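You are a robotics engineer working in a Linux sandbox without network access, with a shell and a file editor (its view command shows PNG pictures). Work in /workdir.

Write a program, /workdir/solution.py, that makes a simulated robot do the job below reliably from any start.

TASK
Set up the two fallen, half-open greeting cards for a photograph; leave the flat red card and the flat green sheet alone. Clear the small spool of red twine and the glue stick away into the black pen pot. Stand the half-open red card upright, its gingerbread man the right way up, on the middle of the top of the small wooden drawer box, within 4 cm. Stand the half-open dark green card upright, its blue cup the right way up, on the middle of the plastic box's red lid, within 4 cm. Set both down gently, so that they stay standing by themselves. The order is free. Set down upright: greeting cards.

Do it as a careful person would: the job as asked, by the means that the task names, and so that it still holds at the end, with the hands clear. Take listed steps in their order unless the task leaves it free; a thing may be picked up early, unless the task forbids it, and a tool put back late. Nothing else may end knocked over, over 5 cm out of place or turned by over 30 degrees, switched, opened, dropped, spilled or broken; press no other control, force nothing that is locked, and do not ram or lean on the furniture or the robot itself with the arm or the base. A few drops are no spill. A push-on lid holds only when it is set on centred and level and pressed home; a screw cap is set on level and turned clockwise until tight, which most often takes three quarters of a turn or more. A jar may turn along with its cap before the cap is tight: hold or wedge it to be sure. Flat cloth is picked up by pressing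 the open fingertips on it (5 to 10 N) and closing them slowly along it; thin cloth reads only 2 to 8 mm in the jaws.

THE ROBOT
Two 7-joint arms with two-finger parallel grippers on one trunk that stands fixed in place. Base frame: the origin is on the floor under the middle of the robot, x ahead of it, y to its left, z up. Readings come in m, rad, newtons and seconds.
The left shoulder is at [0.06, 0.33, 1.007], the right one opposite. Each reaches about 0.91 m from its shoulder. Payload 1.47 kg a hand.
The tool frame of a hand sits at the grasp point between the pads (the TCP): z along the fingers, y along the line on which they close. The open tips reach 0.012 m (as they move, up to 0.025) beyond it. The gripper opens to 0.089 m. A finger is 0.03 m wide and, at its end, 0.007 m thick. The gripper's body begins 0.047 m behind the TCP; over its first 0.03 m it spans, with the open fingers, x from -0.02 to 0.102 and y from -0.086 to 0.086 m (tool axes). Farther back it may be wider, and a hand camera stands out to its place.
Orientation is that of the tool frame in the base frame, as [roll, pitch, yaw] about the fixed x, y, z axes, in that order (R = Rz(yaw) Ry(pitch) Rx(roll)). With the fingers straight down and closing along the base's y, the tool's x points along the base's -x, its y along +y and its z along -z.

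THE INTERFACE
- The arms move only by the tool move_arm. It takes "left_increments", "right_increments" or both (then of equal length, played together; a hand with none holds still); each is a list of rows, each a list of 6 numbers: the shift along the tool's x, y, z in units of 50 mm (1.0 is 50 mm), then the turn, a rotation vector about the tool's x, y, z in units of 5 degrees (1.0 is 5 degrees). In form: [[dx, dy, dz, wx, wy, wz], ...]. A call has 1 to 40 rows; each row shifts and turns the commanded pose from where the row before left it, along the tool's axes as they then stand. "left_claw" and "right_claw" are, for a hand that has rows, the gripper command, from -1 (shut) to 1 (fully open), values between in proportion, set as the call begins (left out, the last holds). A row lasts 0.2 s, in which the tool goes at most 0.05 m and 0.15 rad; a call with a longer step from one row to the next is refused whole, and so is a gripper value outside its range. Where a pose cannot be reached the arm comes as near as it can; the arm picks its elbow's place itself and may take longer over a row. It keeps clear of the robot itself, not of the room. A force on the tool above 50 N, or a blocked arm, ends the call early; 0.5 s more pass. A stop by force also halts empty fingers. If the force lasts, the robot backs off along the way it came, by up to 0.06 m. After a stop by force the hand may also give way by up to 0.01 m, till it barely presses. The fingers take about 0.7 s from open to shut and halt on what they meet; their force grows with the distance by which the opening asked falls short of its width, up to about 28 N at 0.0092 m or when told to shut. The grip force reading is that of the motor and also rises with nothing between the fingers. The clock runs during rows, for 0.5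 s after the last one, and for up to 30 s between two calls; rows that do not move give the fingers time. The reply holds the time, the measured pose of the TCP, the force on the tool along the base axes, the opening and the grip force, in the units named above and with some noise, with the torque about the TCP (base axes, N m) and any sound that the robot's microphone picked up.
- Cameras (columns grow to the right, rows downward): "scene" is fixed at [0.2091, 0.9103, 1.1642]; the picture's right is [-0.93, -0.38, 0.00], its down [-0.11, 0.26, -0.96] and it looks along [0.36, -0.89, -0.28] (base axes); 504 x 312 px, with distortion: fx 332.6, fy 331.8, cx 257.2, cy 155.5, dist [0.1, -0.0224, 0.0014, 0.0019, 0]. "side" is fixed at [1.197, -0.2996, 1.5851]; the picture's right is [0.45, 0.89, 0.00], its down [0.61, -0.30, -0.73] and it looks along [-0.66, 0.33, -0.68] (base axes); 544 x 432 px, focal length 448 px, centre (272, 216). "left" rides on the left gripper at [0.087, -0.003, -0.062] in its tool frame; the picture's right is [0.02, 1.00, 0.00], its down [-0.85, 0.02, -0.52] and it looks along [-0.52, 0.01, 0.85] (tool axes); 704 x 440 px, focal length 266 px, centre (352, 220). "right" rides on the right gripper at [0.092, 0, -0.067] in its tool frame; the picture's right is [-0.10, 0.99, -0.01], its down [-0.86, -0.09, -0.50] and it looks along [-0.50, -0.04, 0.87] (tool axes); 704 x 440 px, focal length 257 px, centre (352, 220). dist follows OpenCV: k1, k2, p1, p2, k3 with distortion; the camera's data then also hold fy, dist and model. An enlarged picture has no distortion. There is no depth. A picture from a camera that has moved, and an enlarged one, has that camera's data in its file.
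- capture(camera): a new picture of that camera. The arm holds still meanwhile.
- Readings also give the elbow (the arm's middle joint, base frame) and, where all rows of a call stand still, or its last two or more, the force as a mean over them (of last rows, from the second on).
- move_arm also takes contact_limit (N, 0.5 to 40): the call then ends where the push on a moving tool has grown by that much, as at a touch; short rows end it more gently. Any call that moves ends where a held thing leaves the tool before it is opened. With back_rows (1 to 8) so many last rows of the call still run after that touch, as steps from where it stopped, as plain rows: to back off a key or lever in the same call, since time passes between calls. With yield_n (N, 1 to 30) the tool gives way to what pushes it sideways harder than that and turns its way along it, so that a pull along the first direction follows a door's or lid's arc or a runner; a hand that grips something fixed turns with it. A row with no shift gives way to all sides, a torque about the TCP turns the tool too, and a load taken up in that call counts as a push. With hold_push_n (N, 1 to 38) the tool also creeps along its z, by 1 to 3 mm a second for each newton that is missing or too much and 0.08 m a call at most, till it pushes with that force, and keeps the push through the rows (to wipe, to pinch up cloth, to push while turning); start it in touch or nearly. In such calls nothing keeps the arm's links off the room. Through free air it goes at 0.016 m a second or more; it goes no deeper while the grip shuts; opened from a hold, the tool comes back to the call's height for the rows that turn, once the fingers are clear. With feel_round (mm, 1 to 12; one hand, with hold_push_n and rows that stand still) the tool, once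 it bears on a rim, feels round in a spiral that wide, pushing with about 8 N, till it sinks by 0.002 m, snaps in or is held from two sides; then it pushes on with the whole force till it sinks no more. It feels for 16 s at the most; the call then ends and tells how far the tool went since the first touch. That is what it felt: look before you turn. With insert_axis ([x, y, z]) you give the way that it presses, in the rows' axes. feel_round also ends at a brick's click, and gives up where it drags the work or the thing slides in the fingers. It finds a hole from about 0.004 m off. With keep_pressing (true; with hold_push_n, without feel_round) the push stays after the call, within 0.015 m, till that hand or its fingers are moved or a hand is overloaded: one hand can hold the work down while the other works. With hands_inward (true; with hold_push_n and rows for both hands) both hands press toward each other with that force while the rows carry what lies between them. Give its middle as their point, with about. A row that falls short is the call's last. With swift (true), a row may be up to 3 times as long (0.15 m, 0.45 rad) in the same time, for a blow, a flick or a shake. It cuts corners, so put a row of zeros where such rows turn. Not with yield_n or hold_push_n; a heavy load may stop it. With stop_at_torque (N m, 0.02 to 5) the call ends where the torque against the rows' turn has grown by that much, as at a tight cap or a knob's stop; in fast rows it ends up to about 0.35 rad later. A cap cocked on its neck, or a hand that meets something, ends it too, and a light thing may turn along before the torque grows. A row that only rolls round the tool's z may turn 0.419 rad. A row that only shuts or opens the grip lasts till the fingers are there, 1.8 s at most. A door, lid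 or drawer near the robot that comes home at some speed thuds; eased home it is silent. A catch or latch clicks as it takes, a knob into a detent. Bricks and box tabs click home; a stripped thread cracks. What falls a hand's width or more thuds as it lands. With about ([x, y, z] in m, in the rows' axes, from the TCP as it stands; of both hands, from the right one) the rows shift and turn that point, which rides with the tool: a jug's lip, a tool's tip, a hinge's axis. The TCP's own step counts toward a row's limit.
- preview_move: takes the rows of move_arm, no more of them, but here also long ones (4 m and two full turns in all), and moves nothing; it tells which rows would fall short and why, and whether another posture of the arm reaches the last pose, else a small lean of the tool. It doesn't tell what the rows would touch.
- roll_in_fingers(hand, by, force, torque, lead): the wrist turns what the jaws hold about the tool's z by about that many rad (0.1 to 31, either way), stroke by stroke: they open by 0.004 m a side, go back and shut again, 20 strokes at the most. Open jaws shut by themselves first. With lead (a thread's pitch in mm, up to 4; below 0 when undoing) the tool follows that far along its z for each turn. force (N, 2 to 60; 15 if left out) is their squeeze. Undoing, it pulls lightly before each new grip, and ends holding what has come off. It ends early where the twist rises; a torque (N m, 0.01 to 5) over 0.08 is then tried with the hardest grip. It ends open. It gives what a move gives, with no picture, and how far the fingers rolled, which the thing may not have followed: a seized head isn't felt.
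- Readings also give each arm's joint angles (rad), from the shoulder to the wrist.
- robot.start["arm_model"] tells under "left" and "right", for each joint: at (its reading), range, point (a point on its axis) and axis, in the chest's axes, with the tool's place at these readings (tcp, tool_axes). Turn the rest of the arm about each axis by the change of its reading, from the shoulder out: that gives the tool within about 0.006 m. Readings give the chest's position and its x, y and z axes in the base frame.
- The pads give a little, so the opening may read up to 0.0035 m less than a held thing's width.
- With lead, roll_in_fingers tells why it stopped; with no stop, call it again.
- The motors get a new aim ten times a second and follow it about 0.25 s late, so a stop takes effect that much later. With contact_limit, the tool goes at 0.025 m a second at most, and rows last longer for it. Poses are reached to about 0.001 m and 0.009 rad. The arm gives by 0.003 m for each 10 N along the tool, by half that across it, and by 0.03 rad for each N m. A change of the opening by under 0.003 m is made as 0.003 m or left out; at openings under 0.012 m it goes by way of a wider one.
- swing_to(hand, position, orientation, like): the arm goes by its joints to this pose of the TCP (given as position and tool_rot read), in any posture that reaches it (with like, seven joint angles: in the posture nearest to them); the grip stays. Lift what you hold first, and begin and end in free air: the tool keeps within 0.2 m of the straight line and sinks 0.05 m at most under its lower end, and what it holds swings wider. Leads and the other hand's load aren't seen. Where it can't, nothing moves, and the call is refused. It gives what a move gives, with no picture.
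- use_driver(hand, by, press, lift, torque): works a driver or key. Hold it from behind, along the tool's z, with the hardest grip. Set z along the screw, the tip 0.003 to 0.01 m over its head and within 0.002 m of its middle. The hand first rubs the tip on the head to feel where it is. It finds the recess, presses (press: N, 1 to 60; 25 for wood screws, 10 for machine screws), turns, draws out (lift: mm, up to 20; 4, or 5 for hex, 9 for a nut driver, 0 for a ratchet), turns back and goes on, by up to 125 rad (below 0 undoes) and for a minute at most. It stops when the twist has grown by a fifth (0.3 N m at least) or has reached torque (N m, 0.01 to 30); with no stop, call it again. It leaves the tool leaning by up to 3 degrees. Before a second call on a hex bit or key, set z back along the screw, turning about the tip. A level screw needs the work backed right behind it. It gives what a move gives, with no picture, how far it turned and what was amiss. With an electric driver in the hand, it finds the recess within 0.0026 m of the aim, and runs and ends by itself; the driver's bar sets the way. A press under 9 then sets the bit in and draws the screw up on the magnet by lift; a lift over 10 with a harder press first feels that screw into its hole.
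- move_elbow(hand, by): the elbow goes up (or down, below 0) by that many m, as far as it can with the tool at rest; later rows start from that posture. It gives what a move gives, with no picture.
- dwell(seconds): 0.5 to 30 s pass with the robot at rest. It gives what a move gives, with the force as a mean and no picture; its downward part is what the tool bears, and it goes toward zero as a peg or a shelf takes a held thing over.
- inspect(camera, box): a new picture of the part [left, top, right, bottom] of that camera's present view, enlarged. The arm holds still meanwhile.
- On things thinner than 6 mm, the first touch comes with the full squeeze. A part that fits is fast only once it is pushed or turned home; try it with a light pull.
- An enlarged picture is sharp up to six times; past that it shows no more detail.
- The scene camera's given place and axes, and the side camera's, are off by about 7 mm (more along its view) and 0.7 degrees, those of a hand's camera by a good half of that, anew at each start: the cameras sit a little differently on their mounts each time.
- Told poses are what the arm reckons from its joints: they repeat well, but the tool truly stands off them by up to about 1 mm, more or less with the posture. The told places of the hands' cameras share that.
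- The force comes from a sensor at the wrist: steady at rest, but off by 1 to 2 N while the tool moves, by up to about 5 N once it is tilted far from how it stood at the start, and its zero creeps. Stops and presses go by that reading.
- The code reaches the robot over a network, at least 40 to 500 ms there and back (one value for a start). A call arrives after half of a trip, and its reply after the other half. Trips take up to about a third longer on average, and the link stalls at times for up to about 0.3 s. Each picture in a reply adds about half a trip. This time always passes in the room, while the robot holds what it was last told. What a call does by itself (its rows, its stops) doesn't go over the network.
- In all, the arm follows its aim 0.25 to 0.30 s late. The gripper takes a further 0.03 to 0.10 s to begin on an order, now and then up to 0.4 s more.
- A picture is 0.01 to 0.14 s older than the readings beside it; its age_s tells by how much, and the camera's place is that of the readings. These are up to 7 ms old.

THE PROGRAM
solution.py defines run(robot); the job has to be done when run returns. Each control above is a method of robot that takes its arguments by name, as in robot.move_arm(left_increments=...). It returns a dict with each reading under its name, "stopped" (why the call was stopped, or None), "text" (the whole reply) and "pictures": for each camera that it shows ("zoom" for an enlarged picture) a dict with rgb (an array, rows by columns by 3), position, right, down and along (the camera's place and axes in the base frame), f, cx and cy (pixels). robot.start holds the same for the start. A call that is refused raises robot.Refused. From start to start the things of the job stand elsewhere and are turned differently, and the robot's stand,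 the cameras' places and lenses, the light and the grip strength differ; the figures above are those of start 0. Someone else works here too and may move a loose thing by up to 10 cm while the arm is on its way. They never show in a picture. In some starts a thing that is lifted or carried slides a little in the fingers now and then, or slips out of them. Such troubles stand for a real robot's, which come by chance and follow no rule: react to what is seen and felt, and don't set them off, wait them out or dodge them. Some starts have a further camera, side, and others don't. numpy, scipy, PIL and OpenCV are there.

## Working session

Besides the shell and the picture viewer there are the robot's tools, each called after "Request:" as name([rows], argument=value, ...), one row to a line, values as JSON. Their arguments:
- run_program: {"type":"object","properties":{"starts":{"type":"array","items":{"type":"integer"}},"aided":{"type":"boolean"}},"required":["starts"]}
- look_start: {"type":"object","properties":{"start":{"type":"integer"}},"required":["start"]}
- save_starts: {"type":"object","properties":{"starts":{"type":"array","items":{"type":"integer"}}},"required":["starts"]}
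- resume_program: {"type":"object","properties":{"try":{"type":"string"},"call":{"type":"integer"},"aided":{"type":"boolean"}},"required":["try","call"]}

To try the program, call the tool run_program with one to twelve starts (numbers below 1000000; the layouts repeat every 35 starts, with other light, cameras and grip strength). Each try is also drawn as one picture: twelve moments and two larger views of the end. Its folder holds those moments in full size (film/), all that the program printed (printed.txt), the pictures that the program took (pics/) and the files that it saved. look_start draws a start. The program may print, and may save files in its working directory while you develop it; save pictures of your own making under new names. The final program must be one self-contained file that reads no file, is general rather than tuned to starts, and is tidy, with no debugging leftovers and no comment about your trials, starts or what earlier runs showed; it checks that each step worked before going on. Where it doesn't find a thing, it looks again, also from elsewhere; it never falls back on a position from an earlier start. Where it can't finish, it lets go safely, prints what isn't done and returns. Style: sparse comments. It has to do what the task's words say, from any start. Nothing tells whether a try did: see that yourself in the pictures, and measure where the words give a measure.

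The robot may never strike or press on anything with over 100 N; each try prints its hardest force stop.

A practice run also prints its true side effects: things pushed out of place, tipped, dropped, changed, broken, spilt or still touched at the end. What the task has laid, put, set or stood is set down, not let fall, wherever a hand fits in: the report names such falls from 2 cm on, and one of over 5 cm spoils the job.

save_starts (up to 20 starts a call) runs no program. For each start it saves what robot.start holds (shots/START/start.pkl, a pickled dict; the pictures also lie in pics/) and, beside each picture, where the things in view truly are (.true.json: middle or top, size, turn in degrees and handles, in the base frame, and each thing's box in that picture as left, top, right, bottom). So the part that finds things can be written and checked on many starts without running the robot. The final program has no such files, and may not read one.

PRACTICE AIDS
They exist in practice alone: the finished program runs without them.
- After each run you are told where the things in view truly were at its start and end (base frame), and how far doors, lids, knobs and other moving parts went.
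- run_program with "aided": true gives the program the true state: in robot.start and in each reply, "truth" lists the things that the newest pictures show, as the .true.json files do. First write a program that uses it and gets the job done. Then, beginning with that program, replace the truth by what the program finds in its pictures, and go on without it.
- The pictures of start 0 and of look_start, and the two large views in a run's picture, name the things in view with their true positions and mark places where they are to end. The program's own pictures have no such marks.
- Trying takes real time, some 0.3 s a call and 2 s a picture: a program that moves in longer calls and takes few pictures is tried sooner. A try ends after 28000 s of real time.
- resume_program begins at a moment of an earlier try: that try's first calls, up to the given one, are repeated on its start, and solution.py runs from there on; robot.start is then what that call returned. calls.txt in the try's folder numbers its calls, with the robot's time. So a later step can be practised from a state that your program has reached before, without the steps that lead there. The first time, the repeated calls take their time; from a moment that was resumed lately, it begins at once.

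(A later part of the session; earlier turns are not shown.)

```bash
cd /workdir && cat src/a_head.py src/f_move.py && cat dev.py devsrc/drop.py
```

```text
"""Clear the glue stick and the spool into the pen pot, then stand both greeting cards up."""
from collections import namedtuple
from contextlib import suppress
from functools import cached_property
from itertools import product

import cv2
import numpy as np
from scipy.spatial.transform import Rotation

X, Y, Z = np.eye(3)
HANDS = ("left", "right")


class Trouble(Exception):
    """A step that did not work and may be tried again."""


# ---------------------------------------------------------------- geometry

def unit(v):
    v = np.asarray(v, float)
    return v / np.maximum(np.linalg.norm(v, axis=-1, keepdims=True), 1e-12)


def turn(vector):
    return Rotation.from_rotvec(vector).as_matrix()


def turn_of(R):
    return Rotation.from_matrix(R).as_rotvec()


def axes(z, x):
    """The rotation with this z axis and an x axis as near as possible to x."""
    z = unit(z)
    x = unit(x - z * (z @ x))
    return np.column_stack([x, np.cross(z, x), z])


def pose(p=(0, 0, 0), R=np.eye(3)):
    T = np.eye(4)
    T[:3, :3], T[:3, 3] = R, p
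    return T


def shifted(T, d):
    T = np.array(T)
    T[..., :3, 3] += d
    return T


def place(T, points):
    return points @ np.swapaxes(T[..., :3, :3], -1, -2) + T[..., None, :3, 3]


def heading(angle):
    return np.stack([np.cos(angle), np.sin(angle), np.zeros_like(angle)], -1)


def gap(A, B):
    return np.linalg.norm(A[:3, 3] - B[:3, 3]), np.linalg.norm(turn_of(A[:3, :3].T @ B[:3, :3]))


def glide(A, B, count, about=np.zeros(3)):
    """count poses from A (left out) to B, on which the tool point `about` goes straight."""
    A, B = np.broadcast_arrays(A, B)
    lead = A.shape[:-2]
    A, B = A.reshape(-1, 4, 4), B.reshape(-1, 4, 4)
    t = (np.arange(count) + 1.0)[:, None] / count
    w = turn_of(np.swapaxes(A[:, :3, :3], 1, 2) @ B[:, :3, :3])
    R = A[:, None, :3, :3] @ turn((w[:, None] * t).reshape(-1, 3)).reshape(len(A), count, 3, 3)
    a, b = place(A, about[None]), place(B, about[None])
    out = np.tile(np.eye(4), (len(A), count, 1, 1))
    out[..., :3, :3], out[..., :3, 3] = R, a + (b - a) * t - R @ about
    return out.reshape(*lead, count, 4, 4)


def solid_distance(points, T, half, rounded):
    """From points to a box, or to a cylinder along its z; below 0 inside."""
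    d = np.abs((points - T[:3, 3]) @ T[:3, :3])
    d = np.stack([np.hypot(d[..., 0], d[..., 1]), d[..., 2]], -1) - half[1:] if rounded else d - half
    return np.linalg.norm(np.maximum(d, 0), axis=-1) + np.minimum(d.max(-1), 0)


# ---------------------------------------------------------------- moving and looking

PARK = np.array([-0.9, -0.5, 0, 2.0, 0, 1.6, 0])
TRAVEL_ROOM = 0.03


class Mover:
    """The robot, and what it knows of its surroundings. A load is a Thing placed in the tool frame."""

    def __init__(self, robot):
        self.robot, self.state = robot, robot.start
        self.arms = {hand: Arm(hand, robot.start) for hand in HANDS}
        self.offsets = {hand: np.eye(4) for hand in HANDS}
        self.commanded = {hand: self.tool(hand) for hand in HANDS}
        self.things, self.loads, self.desk = {}, {}, 0.8
        self.free_spots = []  # where the desk has room for a card
        self.failed = []  # tool poses at which something went wrong
        self.fallen = set()  # things that slipped out and haven't been set down since

    def tool(self, hand):
        return tool_pose(self.state, hand)

    def joints(self, hand):
        return np.array(self.state[hand + "_joint angles"], float)

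    def width(self, hand):
        return float(np.clip(self.state[hand + "_width"], 0, FULL_OPEN))

    def besides(self, *names):
        return [thing for thing in self.things.values() if thing.name not in names]

    def held(self, hand):
        return Thing(self.loads[hand].name, self.tool(hand) @ self.loads[hand].T)

    def room(self, points, radii, things):
        gaps = np.min([points[..., 2] - self.desk] + [thing.distance(points) for thing in things], 0)
        return (gaps - radii).min(-1)

    def hand_room(self, hand, tools, width, things):
        balls = hand_balls(width, self.arms[hand].mount[:3, 3])
        return self.room(place(tools, balls[:, :3]), balls[:, 3] + 0.004 * (np.arange(len(balls)) >= FINGERS), things)

    def load_room(self, tools, load, things):
        points = place(tools @ load.T, load.shape.body)
        return np.min([np.ones(points.shape[:-1])] + [thing.distance(points) for thing in things], 0).min(-1)

    def arm_room(self, hand, q, things):
        """Room left around the arm: to the things, the robot itself, and whatever hangs high over the desk."""
        arm, other = self.arms[hand], HANDS[hand == "left"]
        centres, radii = arm.balls(q, FULL_OPEN)
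        centres, radii = centres[..., FINGERS - 1:, :], radii[FINGERS - 1:]
        gaps = [np.hypot(centres[..., 0] - arm.shoulder[0] + 0.17, centres[..., 1]) - 0.035,
                np.maximum(self.desk + 0.66 - centres[..., 2], 0.62 - np.linalg.norm((centres - arm.shoulder)[..., :2], axis=-1))]
        for side in HANDS:
            post = solid_distance(centres, pose(self.arms[side].shoulder - 0.12 * Z), np.array([0.065, 0.065, 0.18]), True)
            gaps.append(post + (np.arange(len(radii)) >= len(radii) - 4 if side == hand else -0.045))
        near, sizes = self.arms[other].balls(self.joints(other), FULL_OPEN)
        gaps += [np.linalg.norm(centres - p, axis=-1) - r - 0.03 for p, r in zip(near[-15:], sizes[-15:])]
        return np.minimum((np.min(gaps, 0) - radii).min(-1), self.room(centres[..., -9:, :], radii[-9:] + 0.01, things))

    def free_room(self, hand, q):
        tools, things = self.arms[hand].forward(q)[0], self.besides()
        room = np.minimum(self.hand_room(hand, tools, self.width(hand), things), self.arm_room(hand, q, things) + 0.02)
        if hand in self.loads:
            low = place(tools @ self.loads[hand].T, self.loads[hand].shape.hull)[..., 2].min(-1) - self.desk
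            room = np.min([room, low - 0.02, self.load_room(tools, self.loads[hand], things)], 0)
        return room

    def rows(self, hand, goals, step):
        rows, at = [], self.commanded[hand]
        for goal in goals:
            length, angle = gap(at, goal)
            for T in glide(at, goal, int(max(length / step, angle / min(0.1, 4 * step))) + 1):
                change, at = np.linalg.inv(at) @ T, T
                rows.append(np.r_[change[:3, 3] / 0.05, turn_of(change[:3, :3]) / np.radians(5)].tolist())
        return rows

    def rehearse(self, hand, tool, goals):
        """Ask the robot whether it can follow this path, which leads by the pose `tool`."""
        reply = self.robot.preview_move(**{hand + "_increments": self.rows(hand, goals, 0.04)[:40]})
        if "fall short" in reply["text"]:
            self.failed.append(tool)
            raise Trouble(f"the {hand} arm can't follow its path")

    def move(self, hand, goals, step=0.025, touch=None):
        """Straight moves of the tool. True if they ended at a touch."""
        rows, at = self.rows(hand, goals, step), goals[-1]
        for k in range(0, len(rows), 40):
            more = {"contact_limit": touch} if touch else {}
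            self.state = self.robot.move_arm(**{hand + "_increments": rows[k:k + 40]}, **more)
            self.commanded[hand] = self.tool(hand)
            if self.state["stopped"]:
                if touch and "as was asked" in self.state["stopped"]:
                    return True
                raise Trouble(f"the {hand} arm stopped: {self.state['stopped']}")
        length, angle = gap(self.tool(hand), at)
        if length > 0.006 or angle > 0.05:
            raise Trouble(f"the {hand} arm fell short")
        self.commanded[hand] = at
        return False

    def grip(self, hand, width):
        claw = float(np.clip(2 * width / FULL_OPEN - 1, -1, 1))
        self.state = self.robot.move_arm(**{hand + "_increments": [[0.0] * 6] * 5, hand + "_claw": claw})

    def raised(self, hand, q):
        arm = self.arms[hand]
        T = arm.forward(q)[0]
        return arm.solve(shifted(T, 0.13 * Z + 0.12 * (arm.shoulder - T[:3, 3]) * (1, 1, 0)), q[None], 12)[0][0]

    def route_room(self, hand, route):
        """The least room on a way by joints; a way that the robot might not take as it is counts as tight."""
        rooms = []
        for a, b in zip(route, route[1:]):
            t = np.linspace(0, 1, 8 + int(14 * np.abs(b - a).max()))[:, None]
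            q = a + (b - a) * t
            p = self.arms[hand].forward(q)[0][:, :3, 3]
            stray = np.linalg.norm(p - p[0] - (p[-1] - p[0]) * t, axis=1).max()
            sink = min(p[0, 2], p[-1, 2]) - p[:, 2].min()
            rooms += [self.free_room(hand, q).min(), TRAVEL_ROOM + 0.1 * min(0.18 - stray, 3 * (0.04 - sink))]
        return min(rooms)

    def route(self, hand, goal):
        """Postures that lead to this one round everything that is known, or None."""
        start = self.joints(hand)
        lifted, above = self.raised(hand, start), self.raised(hand, goal)
        between = self.raised(hand, (lifted + above) / 2)
        enough = min(TRAVEL_ROOM, self.free_room(hand, np.array([start, goal])).min() - 0.003)
        best, most = None, min(enough, 0.01)
        for vias in ([], [self.raised(hand, (start + goal) / 2)], [lifted], [above], [lifted, above], [lifted, between, above],
                     [lifted, self.raised(hand, lifted), self.raised(hand, above), above], [lifted, PARK, above]):
            room = self.route_room(hand, [start, *vias, goal])
            if room >= most:
                best, most = [*vias, goal], room
            if room >= enough:
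                break
        return best

    def swing(self, hand, q, splits=3):
        T = self.arms[hand].forward(q)[0]
        try:
            self.state = self.robot.swing_to(hand=hand, position=T[:3, 3].tolist(), like=q.tolist(),
                                             orientation=Rotation.from_matrix(T[:3, :3]).as_euler("xyz").tolist())
        except self.robot.Refused as refusal:
            if not splits:
                raise Trouble(f"the {hand} arm can't swing there: {refusal}") from None
            self.swing(hand, (self.joints(hand) + q) / 2, splits - 1)
            self.swing(hand, q, splits - 1)
        self.commanded[hand] = self.tool(hand)
        if self.state["stopped"]:
            raise Trouble(f"the {hand} arm stopped: {self.state['stopped']}")

    def travel(self, hand, goal):
        if np.abs(goal - self.joints(hand)).max() < 0.06:
            return
        route = self.route(hand, goal)
        if route is None:
            raise Trouble(f"no free way for the {hand} arm")
        for q in route:
            self.swing(hand, q)

    def bring(self, hand, goal):
        self.travel(HANDS[hand == "left"], PARK)
        self.travel(hand, goal)

    def look(self, hand, thing=None):
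        """A picture from this hand, enlarged round the thing if one is given."""
        picture = self.robot.start["pictures"][hand]
        size = np.array(picture["rgb"].shape[1::-1])
        low, high = np.zeros(2), size
        if thing is not None:
            camera = self.tool(hand) @ self.arms[hand].mount
            points = (thing.hull - camera[:3, 3]) @ camera[:3, :3]
            depth = np.maximum(points[:, 2:], 0.02)
            pixels = np.clip(points[:, :2] / depth * picture["f"] + (picture["cx"], picture["cy"]), 0, size)
            span = size * np.clip(((np.ptp(pixels, axis=0) + 0.04 * picture["f"] / depth.mean()) / size).max(), 0.18, 1)
            low = np.clip((pixels.min(0) + pixels.max(0) - span) / 2, 0, size - span)
            high = low + span
        zoom = self.robot.inspect(camera=hand, box=[int(round(v)) for v in (*low, *high)])["pictures"]["zoom"]
        view = View(zoom, hand, self.tool(hand), self.width(hand))
        view.T = view.told @ self.offsets[hand]
        return view

    def aims(self, hand, eyes, targets, downs):
        """Tool poses that put the camera at the eyes, with the targets a little above the picture's middle."""
        cameras = [pose(eye, axes(target - eye, np.cross(down, target - eye)) @ turn(-0.15 * X))
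                   for eye, target, down in zip(eyes, targets, downs)]
        return np.array(cameras) @ np.linalg.inv(self.arms[hand].mount)

    def look_round(self, thing, count=2, slope=0.6, distance=0.36, whole=False, start_with=()):
        """Pictures of a thing from several directions that nothing known blocks; slope: their lean from upright."""
        target, others = thing.centre, self.besides(thing.name, "pen pot")
        hands = [hand for hand in HANDS if hand not in self.loads]
        hand = min(hands, key=lambda h: np.linalg.norm(target - self.arms[h].shoulder))
        self.travel(HANDS[hand == "left"], PARK)
        arm, ways, eyes, downs = self.arms[hand], [], [], []
        back = unit((arm.shoulder - target) * (1, 1, 0))
        for lean in (slope, slope + 0.3):
            for way in np.sin(lean) * heading(np.arange(10) * np.pi / 5) + np.cos(lean) * Z:
                for reach in (distance, distance + 0.14):
                    for down in (back, turn(1.1 * Z) @ back, turn(-1.1 * Z) @ back):
                        ways.append(way), eyes.append(target + reach * way), downs.append(down - 0.5 * Z)
        ways, eyes = np.array(ways), np.array(eyes)
        index, q = arm.postures(self.aims(hand, eyes, [target] * len(eyes), downs), 1)
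        sights = target + (eyes[index, None] - target) * np.linspace(0.04, 0.7, 30)[:, None]
        hidden = np.min([np.ones(len(q))] + [other.distance(sights).min(1) for other in others], 0)
        cost = (arm.strain(q) + 5 * np.linalg.norm(eyes[index] - target, axis=1) - 2 * ways[index, 2]
                + 2 * ramp(hidden, 0.025, 0.005) + 100 * (self.free_room(hand, q) < 0.05))
        views = list(start_with)
        while len(views) < count and len(q):
            alike = sum(4 * ramp(ways[index] @ unit(view.eye - target), np.cos(1.5 * slope), 1) for view in views)
            k = np.argmin(cost + alike + 0.2 * np.abs(q - self.joints(hand)).max(1))
            if cost[k] > 50:
                break
            cost[k] += 100
            try:
                self.travel(hand, q[k])
            except Trouble:
                continue
            views.append(self.look(hand, None if whole else thing))
        if not views:
            raise Trouble(f"no view of the {thing.name}")
        return views
import pickle,sys,time,glob
import numpy as np,cv2
from mont import mont
src=''.join(open(f).read() for f in sorted(glob.glob('/workdir/src/*.py')))
exec(compile(src,'all.py','exec'),globals()); open('/workdir/all.py','w').write(src)
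STARTS=sorted(int(f.split('/')[-1][:-4]) for f in glob.glob('/workdir/data/[0-9]*.pkl'))
def load(s):
    d=pickle.load(open(f'/workdir/data/{s}.pkl','rb')); V=[]
    for v in d['views']:
        p=dict(v,rgb=cv2.imdecode(v['rgb'],1)); w=View(p,v['hand'],v['tool'],v['width']); w.what=v['what']; V.append(w)
    return d,V
NAMES={'lid':'lid','green card':'cocoa thank-you card','red card':'gingerbread greeting card','drawer box':'small drawer box','pen pot':'pen pot','glue stick':'glue stick','spool':'twine spool'}
def true_thing(name,t):
    c=np.array(t['centre']); yaw=np.radians(t['yaw']); foot=t['foot_top_z'][0]
    if 'card' in name:
        f=heading(yaw); R=turn(yaw*Z)@SHAPES[name].rests[0]
        return Thing(name,pose(np.r_[c[:2],foot]-0.0525*f-0.074*R[:,2],R))
    if name=='lid': foot=t['foot_top_z'][1]-0.068

    return Thing(name,pose((*c[:2],foot),turn(yaw*Z)))
def err(a,b):
    d=(a.centre-b.centre)*1e3; n=a.shape.turns
    w=np.degrees(turn_of(a.T[:3,:3]@b.T[:3,:3].T)); x=a.T[:3,0];y=b.T[:3,0]
    yaw=np.degrees(np.arctan2(x[1],x[0])-np.arctan2(y[1],y[0])); yaw=0 if n==0 else (yaw+180/n)%(360/n)-180/n
    return np.r_[d,yaw]
def draw(v,things,scale=1):
    im=cv2.resize(v.rgb[...,::-1],None,fx=scale,fy=scale,interpolation=cv2.INTER_CUBIC)
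    for t in things:
        s=scan(t,v,v.free,0.004)
        for p in (v.project(s[0])+0.5)*scale-0.5: cv2.circle(im,tuple(np.int32(p*16)),20,(255,255,0),-1,cv2.LINE_AA,4)
    return im
np.set_printoptions(suppress=True,linewidth=220)


# fault injection: open the fingers behind the program's back
_D={}
def _slip(self,hand,stage):
    if hand not in self.loads: return
    name=self.loads[hand].name
    if not _D:
        rng=np.random.default_rng(int(time.time()*1000)%2**31)
        for n in GOALS: _D[n]=rng.choice(['lift','swing','swing','hover']) if rng.random()<(0.7 if n in CARDS else 0.6) else None
        _D['rng']=rng
    if _D.get(name)!=stage: return
    _D[name]=None; _log('INJECTED DROP',name,stage,_r(self.held(hand).centre)); print('INJECTED DROP',name,stage)
    self.grip(hand,THICKNESS[name]+0.014); self.grip(hand,0)
    raise Trouble('the held thing left the tool')
_swing=Mover.swing
def swing(self,hand,q,splits=3):
    if hand in self.loads:
        _slip(self,hand,'none')
        if _D.get(self.loads[hand].name)=='swing':
            q0=self.joints(hand); _swing(self,hand,q0+(q-q0)*_D['rng'].uniform(0.15,0.9)); _slip(self,hand,'swing')
    _swing(self,hand,q,splits)
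Mover.swing=swing
_take=Job.take
def take(self,name,pick):
    _take(self,name,pick); _slip(self,pick.hand,'lift')
Job.take=take
_carry=Job.carry
def carry(self,hand,*a):
    r=_carry(self,hand,*a); _slip(self,hand,'hover'); return r
Job.carry=carry
```

```bash
cd /workdir && cat src/h_track.py src/d_shape.py
```

```text
# ---------------------------------------------------------------- keeping track of things

DESK = np.array([(0.0, -0.95), (1.0, 0.95)])
# The left camera's place, aim and picture-down heading for an overview; the right one mirrors them.
OVERVIEW = (((0.32, 0.50, 1.28), (0.42, 0.54), -170), ((0.62, 0.32, 1.25), (0.66, 0.28), 110),
            ((0.68, 0.02, 1.24), (0.68, 0.02), 150), ((0.36, 0.04, 1.22), (0.60, 0.04), 160),
            ((0.44, 0.46, 1.20), (0.62, 0.22), -150), ((0.44, 0.18, 1.26), (0.52, 0.22), 60))
CONVINCING = {"lid": 0.3, "green card": 0.33, "red card": 0.33, "drawer box": 0.28, "pen pot": 0.23,
              "glue stick": 0.32, "spool": 0.27}


class Misplaced(Trouble):
    """A thing is not where it was thought to be."""

    def __init__(self, name):
        super().__init__(f"the {name} isn't where it should be")
        self.name = name


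class Tracker(Planner):
    def __init__(self, robot):
        super().__init__(robot)
        self.trusted = set()  # things that a second look has just found unmoved

    def overview(self, sway=0):
        views = []
        for hand, mirror in zip(HANDS, np.array([(1, 1, 1), (1, -1, 1)])):
            cameras = []
            for eye, aim, down in OVERVIEW:
                eye = (eye + 0.05 * sway * heading(2.4 * len(cameras))) * mirror
                along = np.array([*aim, 0.76]) * mirror - eye
                cameras.append(pose(eye, axes(along, np.cross(heading(np.radians(down)) * mirror, along))))
            for q in self.arms[hand].postures(np.array(cameras) @ np.linalg.inv(self.arms[hand].mount), 1)[1]:
                with suppress(Trouble):
                    self.bring(hand, q)
                    views.append(self.look(hand))
        if not views:
            raise Trouble("no view of the desk")
        return views

    def note(self, thing):
        before = self.things.get(thing.name)
        self.trusted.discard(thing.name)
        if before and np.linalg.norm(thing.centre - before.centre) < 0.006:
            self.trusted.add(thing.name)
        elif before and thing.name == "pen pot":
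            for inner in self.contents():
                inner.T = shifted(inner.T, thing.centre - before.centre)
        self.things[thing.name] = thing

    def spot(self, name, views, area, floor, any_way=False, doubt=0.002):
        """Likely poses of a thing that rests on this floor, whose height is in some doubt."""
        others, rests, small = self.besides(name), SHAPES[name].rests, name in SMALL
        if name == "pen pot" or any_way and floor == self.desk:  # it may be on a mat
            floor, doubt = floor + 0.004, max(doubt, 0.006)
        found = []
        for guess in guesses(name, views, others, area, floor, rests if any_way else rests[:1], 8 if small else 5):
            play = (0.02, 0.02, doubt, *[2 * self.tilt_play(guess)] * 2, 0.3)
            thing = fit(guess, views, others, play, floor, reaches=NARROW if small else WIDE)
            thing.score *= np.exp(-0.5 * ((thing.hull[:, 2].min() - floor) / (0.008 + 1.2 * doubt)) ** 4)
            found.append(thing)
        return found

    def spot_leaning(self, name, views, area):
        others, play = self.besides(name), (0.01, 0.01, 0.01, 0.2, 0.2, 0.2)
        return [fit(Thing(name, T), views, others, play, reaches=WIDE)
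                for guess in leaning_guesses(name, views, others, area, self.desk) for T in (guess.T, guess.T @ FLIP)]

    def in_pot(self, thing):
        return thing.name in SMALL and "pen pot" in self.things and self.things["pen pot"].distance(thing.centre) < 0

    def tilt_play(self, thing):
        return 0.1 if thing.name in CARDS or self.in_pot(thing) or abs(thing.T[2, 2]) < 0.9 else 0.007

    def refit(self, thing, views):
        """The thing near its believed pose; a card is turned over if its picture shows on the other leaf."""
        others, play = self.besides(thing.name), (0.01, 0.01, 0.003, *[self.tilt_play(thing)] * 2, 0.2)
        seen = fit(thing, views, others, play)
        if thing.name in CARDS:
            seen = likeliest([seen, fit(thing, views, others, play, reaches=WIDE)])
            seen = likeliest([seen, fit(Thing(thing.name, seen.T @ FLIP), views, others, play)], 1.3)
        return seen

    def examine(self, thing, *rivals):
        """Take the thing's pose from two new, close pictures. Gives them if they bear it out."""
        views = self.look_round(thing, slope=0.12 if self.in_pot(thing) else 0.6)
        seen = likeliest([self.refit(guess, views) for guess in (thing, *rivals)], 1.07)
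        if seen.score < CONVINCING[thing.name] + 0.09 * (thing.name in CARDS):  # a flat sheet looks much like a card
            return []
        self.note(seen)
        return views

    def choose(self, name, found):
        """Take the first of the likely poses that a closer look bears out; else the thing counts as lost."""
        found = sorted((thing for thing in found if thing.score > 0.3 * CONVINCING[name]), key=lambda thing: -thing.score)
        for _ in range(3):
            near = [thing for thing in found if np.linalg.norm(thing.centre - found[0].centre) < 0.03]
            found = [thing for thing in found if thing not in near]
            with suppress(Trouble):
                if near and (views := self.examine(*near[:4])):
                    return views
        self.things.pop(name, None)
        return []

    def search(self, name, views, area, found=()):
        """Look for a thing at rest in any way, on the desk or on what stands there."""
        found = [*found, *self.spot(name, views, area, self.desk, True)]
        if name in CARDS:
            found += self.spot_leaning(name, views, area)
        for base in self.besides():
            low, high = np.maximum(area[0], base.hull[:, :2].min(0)), np.minimum(area[1], base.hull[:, :2].max(0))
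            if name in GOALS and base.name in SUPPORTS and (high - low > 0.02).all():
                for level in [SUPPORTS[base.name]] + [POT_HEIGHT] * (base.name == "pen pot"):
                    found += self.spot(name, views, (low, high), base.T[2, 3] + level, True)
        return self.choose(name, found)

    def get_bearings(self):
        """Find the desk, the cameras' offsets and the things."""
        views = self.overview()
        self.desk = desk_height(views, DESK)
        for doubt, names in ((0.01, [name for name in SHAPES if name not in SMALL]), (0.002, SHAPES)):
            self.things = {}
            for name in names:
                best = likeliest(self.spot(name, views, DESK, self.desk, doubt=doubt))
                if best and best.score > 0.6 * CONVINCING[name]:
                    self.things[name] = best
            if not self.things:
                raise Trouble("nothing is seen on the desk")
            calibrate(self.besides(), views, self.offsets)
            self.desk = np.median([thing.hull[:, 2].min() for thing in self.besides("pen pot") or self.besides()])
        close = []
        for name in SHAPES:
            close += self.choose(name, self.spot(name, views, DESK, self.desk)) or self.search(name, views, DESK)
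        calibrate(self.besides(), views + close, self.offsets, reaches=(0.004, 0.003, 0.003))
        self.free_spots = [thing.centre[:2] for thing in self.besides() if thing.name in CARDS]
        self.trusted.clear()

    def locate(self, ghost):
        """Look for a thing round the place where it was last known to be."""
        views = self.look_round(ghost, count=3, distance=0.4, whole=True)
        self.search(ghost.name, views, ghost.centre[:2] + np.array([[-0.16], [0.16]]), [self.refit(ghost, views)])

    def review(self, thing):
        """Look how a thing stands now, and for it if it isn't there."""
        inside = self.contents()
        if thing.name in SUPPORTS or not self.examine(thing):
            self.locate(thing)
        if thing in inside:  # deep in the pot it may be out of sight
            self.things.setdefault(thing.name, thing)
        if thing.name == "pen pot":
            for inner in inside:
                self.review(inner)

    def look_over(self):
        """Look at the cards and what things were put on or in, and closer at any that seems out of place."""
        views = self.overview()
        for thing in self.besides(*SMALL):
            if self.refit(thing, views).score < 0.7 * CONVINCING[thing.name]:
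                self.review(thing)

    def sees(self, hand, name):
        """One picture from where the hand is, to correct a thing's place a little."""
        thing, view = self.things[name], self.look(hand, self.things[name])
        others = self.besides(name) + ([self.held(hand)] if hand in self.loads else [])
        seen = fit(thing, [view], others, (0.006, 0.006, 0.0005, 0.005, 0.005, 0.08))
        if seen.support > CONVINCING[name] and np.abs(seen.hull - thing.hull).max() < 0.009:
            self.things[name] = seen
        return self.things[name] is seen

    def sees_past_load(self, hand, name):
        if hand not in self.loads:
            return False
        here = self.commanded[hand]
        path = glide(here, shifted(here, 0.09 * unit(-here[:3, 0] * (1, 1, 0))), 4)
        (track,), (strain,) = self.arms[hand].follow(self.joints(hand)[None], path[None])
        if np.isinf(strain) or self.free_room(hand, track).min() < 0.02:
            return False
        self.move(hand, path[-1:])
        seen = self.sees(hand, name)
        self.move(hand, [here])
        return seen

    def confirm(self, hand, name):
        if not (self.sees(hand, name) or self.sees_past_load(hand, name) or name in self.trusted):
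            raise Misplaced(name)

    def holds(self, hand):
        return self.width(hand) > max(0.0003, THICKNESS[self.loads[hand].name] - 0.008)

    def check_load(self, hand):
        """See that the hand still holds its load, and how it sits in the fingers now."""
        name, tool = self.loads[hand].name, self.tool(hand)
        if name in SMALL and not self.holds(hand):
            raise Misplaced(name)
        views, frame = [self.look(hand, self.held(hand))], tool[:3, :3]
        if name in SMALL:
            seen = fit(self.held(hand), views, [], (0.004, 0.0005, 0.006, 0.005, 0.1, 0.005), frame=frame)
        else:
            seen = likeliest([fit(Thing(name, tool @ pose(R=turn(swing * Y)) @ self.loads[hand].T), views, [],
                                  (0.012, 0.001, 0.012, 0.02, 0.15, 0.02), frame=frame, reaches=WIDE)
                              for swing in (0, 0.12, -0.12, 0.25, -0.25, 0.4, -0.4)], 1.07)
        if seen.support > 0.9 * CONVINCING[name]:
            self.loads[hand] = Thing(name, np.linalg.inv(tool) @ seen.T)
        elif not self.holds(hand):
            raise Misplaced(name)


# ---------------------------------------------------------------- the things' shapes

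LEAF, CARD_HEIGHT, HALF_OPEN = 0.105, 0.148, np.radians(16)
SPOOL_RADIUS, SPOOL_HEIGHT, STICK_RADIUS, STICK_HEIGHT = 0.016, 0.032, 0.0123, 0.097
POT_RADIUS, POT_BORE, POT_HEIGHT, POT_FLOOR = 0.0404, 0.037, 0.098, 0.004
LID_TOP, LID_FLOOR, BOX_TOP = 0.068, 0.064, 0.128
CARDS, SMALL = ("red card", "green card"), ("glue stick", "spool")
FLIP = pose(CARD_HEIGHT * Z, turn(np.pi * X))  # a card's front and back swapped, and so its top and bottom


def edge_rows(points, along, first, second, crease):
    """Rows of edge samples: point, direction, the two faces' normals, and whether it shows between them."""
    points = np.asarray(points, float)
    parts = [np.broadcast_to(v, points.shape) for v in (points, along, first, second)]
    return np.column_stack([*parts, np.full(len(points), crease)])


def line(a, b, first, second, crease, step=0.008):
    count = max(2, round(np.linalg.norm(b - a) / step))
    return edge_rows(a + (b - a) * (np.arange(count)[:, None] + 0.5) / count, unit(b - a), first, second, crease)


def ring(core, radius, z):
    """Points and outward normals round a rectangle of half sides `core`, grown by `radius`."""
    points, normals = [], []
    corners = np.array([(1, 1, 0), (-1, 1, 0), (-1, -1, 0), (1, -1, 0)]) * (*core, 0)
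    for k, corner in enumerate(corners):
        arc = heading((k + (np.arange(6) + 0.5) / 6) * np.pi / 2)[:6 * (radius > 0)]
        side = corners[(k + 1) % 4] - corner
        count = round(np.linalg.norm(side) / 0.01)
        points += [corner] * len(arc) + [corner + side * (j + 0.5) / count for j in range(count)]
        normals += [*arc] + [heading((k + 1) * np.pi / 2)] * count
    return np.array(points) + radius * np.array(normals) + z * Z, np.array(normals)


def loft(core, profile):
    """The level edges of a convex body with this profile of (radius, height, crease), from the bottom up."""
    steps = np.diff(np.array(profile)[:, :2], axis=0)
    faces = [(0, -1), *unit(steps[:, ::-1] * (1, -1)), (0, 1)]
    out = []
    for (radius, z, crease), below, above in zip(profile, faces, faces[1:]):
        p, n = ring(core, radius, z)
        out.append(edge_rows(p, np.cross(Z, n), below[0] * n + below[1] * Z, above[0] * n + above[1] * Z, crease))
    return np.vstack(out)


def barrel(radius, low, high):
    """The upright outline of a cylinder."""
    angles = np.arange(24) * np.pi / 12
    return np.vstack([line(radius * heading(a) + low * Z, radius * heading(a) + high * Z,
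                           heading(a - np.pi / 24), heading(a + np.pi / 24), 0, 0.004) for a in angles])


def band(inner, outer, low, high):
    inside = loft((0, 0), [(inner, low, 0), (inner, high, 0)])
    inside[:, [6, 7, 9, 10]] *= -1
    return np.vstack([inside, loft((0, 0), [(outer, low, 0), (outer, high, 0)])])


def patch(origin, a, b, counts):
    return np.array([origin + a * (i + 0.5) / counts[0] + b * (j + 0.5) / counts[1]
                     for i in range(counts[0]) for j in range(counts[1])])


def circle(radius, z):
    return ring((0, 0), radius, z)[0][::2]


def coat(colour, points, weight=1.0, facing=(0, 0, 0), least=-0.15):
    """Points that show a colour (a weight below 0: that don't) to an eye that they face at least so much."""
    return colour, points, weight, np.broadcast_to(facing, points.shape), least


class Shape:
    """rests: how it can lie still; turns: its symmetry about z (0: round); tint: its colour against others."""

    def __init__(self, outline, hull, skin, rests=(np.eye(3),), turns=1, tint=None):
        self.outline, self.hull, self.skin, self.rests, self.turns, self.tint = outline, hull, skin, rests, turns, tint
        low, high = hull.min(0), hull.max(0)
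        self.centre, self.half = (low + high) / 2, (high - low) / 2
        self.solids, self.body = [(pose(self.centre), self.half, turns == 0)], hull


def leaf(side):
    """Direction from the fold and outward normal of the front (-1) or back (1) leaf. The card's z is its up."""
    along = heading(side * HALF_OPEN)
    return along, side * np.cross(Z, along)


def other_leaf(points, sight):
    """How far from points on one leaf their lines of sight cross the other leaf; 0 where they don't."""
    along = heading(-np.sign(points[:, 1]) * HALF_OPEN)
    normal = np.cross(Z, along)
    way = -(points * normal).sum(1) / ((sight * normal).sum(1) + 1e-9)
    hit = points + way[:, None] * sight
    return way * (np.abs(2 * (hit * along).sum(1) - LEAF) < LEAF) * (np.abs(2 * hit[:, 2] - CARD_HEIGHT) < CARD_HEIGHT)


def card_shape(colour, tint):
    top, outline, skin, solids = CARD_HEIGHT * Z, [], [], []
    for side in (-1, 1):
        along, normal = leaf(side)
        end = LEAF * along
        outline += [line(a, b, 0.01 * out + normal, 0.01 * out - normal, 0)
                    for a, b, out in ((0 * Z, end, -Z), (top, top + end, Z), (end, end + top, along))]
        skin.append(patch(0 * Z, end, top, (5, 6)))
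        solids.append((pose((end + top) / 2, axes(Z, along)), np.array([LEAF, 0.001, CARD_HEIGHT]) / 2, False))
    outline.append(line(0 * Z, top, leaf(-1)[1], leaf(1)[1], 0))
    hull = np.array([p + z for p in (0 * Z, LEAF * leaf(-1)[0], LEAF * leaf(1)[0]) for z in (0 * Z, top)])
    (along, front), plain, middle = leaf(-1), np.vstack(skin), np.array([LEAF, CARD_HEIGHT]) / 2
    border, panel = ((ring(middle - inset, 0, 0)[0][::2, :2] + middle) @ [along, Z] for inset in (0.003, 0.013))
    coats = [coat(colour, np.vstack([plain, border]), 1, [-front] * len(plain) + [front] * len(border)),
             coat(colour, panel, -1.2, front, 0.25)]
    lying = np.array([along, -Z, -front])
    shape = Shape(np.vstack(outline), hull, coats, (lying, lying @ FLIP[:3, :3], np.eye(3), turn(np.pi / 2 * Y)), 1, tint)
    shape.solids, shape.body = solids, np.vstack([hull, shape.outline[::3, :3], plain])
    return shape


def round_shape(radius, height, outline, skin, **more):
    shape = Shape(np.vstack(outline), np.vstack([ring((0, 0), radius, z)[0] for z in (0, height)]), skin, turns=0, **more)
    rings = [circle(radius, z) for z in np.linspace(0, height, round(height / 0.016) + 1)]
    shape.body = np.vstack([0 * Z, height * Z, circle(radius / 2, 0)[::2], circle(radius / 2, height)[::2], *rings])
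    return shape


def make_shapes():
    redder, greener, darker = np.array([0.7, -0.7, 0]), np.array([-0.7, 0.7, 0]), np.full(3, -0.58)
    either = np.eye(3), turn(np.pi / 2 * Y)
    core = 0.055, 0.019
    lid = Shape(loft(core, [(0.0296, 0.051, 0), (0.0296, 0.065, 0), (0.028, 0.0675, 0)]),
                np.vstack([ring(core, 0.03, z)[0] for z in (0, LID_TOP)]),
                [coat("red", patch(np.array([-0.075, -0.04, LID_FLOOR]), 0.15 * X, 0.08 * Y, (7, 4)))], turns=2, tint=redder)
    a, b = core = 0.1417, 0.0672
    corners = [np.array([x, y, 0]) for x in (-a, a) for y in (-b, b)]
    box = Shape(np.vstack([loft(core, [(0, 0, 0), (0, BOX_TOP, 1)])]
                          + [line(c, c + BOX_TOP * Z, np.sign(c) * X, np.sign(c) * Y, 0) for c in corners]),
                np.array([c + z * Z for c in corners for z in (0, BOX_TOP)]),
                [coat("wood", patch(corners[0] + BOX_TOP * Z, 2 * a * X, 2 * b * Y, (8, 4)))], turns=2)
    box.solids.append((pose(0.055 * Z), np.array([0.105, b + 0.022, 0.045]), False))  # the knobs
    pot = round_shape(POT_RADIUS, POT_HEIGHT, [band(POT_BORE, POT_RADIUS, 0.0915, POT_HEIGHT),
                                               loft((0, 0), [(0.0398, 0, 0), (0.0398, 0.009, 0)])],
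                      [coat("dark", circle(0.03, POT_FLOOR)), coat("dark", circle(0.055, POT_FLOOR), -0.5)], tint=darker)
    r, h = SPOOL_RADIUS, SPOOL_HEIGHT
    twine = np.vstack([circle(0.013, z) for z in (0.009, 0.016)])
    ends = np.vstack([circle(0.008, z)[::2] for z in (0, h)])
    seams = [edge_rows(p, np.cross(Z, n), n, n, 1) for p, n in (ring((0, 0), 0.015, z) for z in (0.003, h - 0.003))]
    spool = round_shape(r, h, [loft((0, 0), [(r, 0, 1), (r, h, 1)]), barrel(0.014, 0.006, 0.016), *seams],
                        [coat("red", twine, 1.5, unit(twine * (1, 1, 0)), 0.35), coat("red", circle(0.03, h / 2), -1),
                         coat("wood", ends, 0.8, unit((ends - h / 2) * Z), 0.35)], rests=either)
    r, h = STICK_RADIUS, STICK_HEIGHT
    stick = round_shape(r, h, [loft((0, 0), [(r, 0, 0), (r, 0.059, 1), (r, 0.0943, 0), (0.011, 0.0963, 0)]),
                               barrel(r, 0.015, 0.09)],
                        [coat("grey", np.vstack([circle(0.004, z) for z in (0.05, 0.07, 0.088)])),
                         coat("grey", np.vstack([circle(0.028, z) for z in (0.07, 0.088)]), -0.7)], rests=either)
    return {"lid": lid, "green card": card_shape("green", greener), "red card": card_shape("red", redder),
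            "drawer box": box, "pen pot": pot, "glue stick": stick, "spool": spool}


SHAPES = make_shapes()


class Thing:
    def __init__(self, name, T):
        self.name, self.shape, self.T = name, SHAPES[name], np.array(T)
        self.support = self.score = 0.0  # how well pictures bore out its outline, and outline and colours together

    @property
    def hull(self):
        return place(self.T, self.shape.hull)

    @property
    def centre(self):
        return place(self.T, self.shape.centre[None])[0]

    def nudge(self, step):
        R, centre = turn(step[3:]), self.centre
        self.T = pose(centre + step[:3] - R @ centre, R) @ self.T

    def step_to(self, other):
        return np.r_[other.centre - self.centre, turn_of(other.T[:3, :3] @ self.T[:3, :3].T)]

    def distance(self, points):
        return np.min([solid_distance(points, self.T @ T, half, rounded) for T, half, rounded in self.shape.solids], 0)
```

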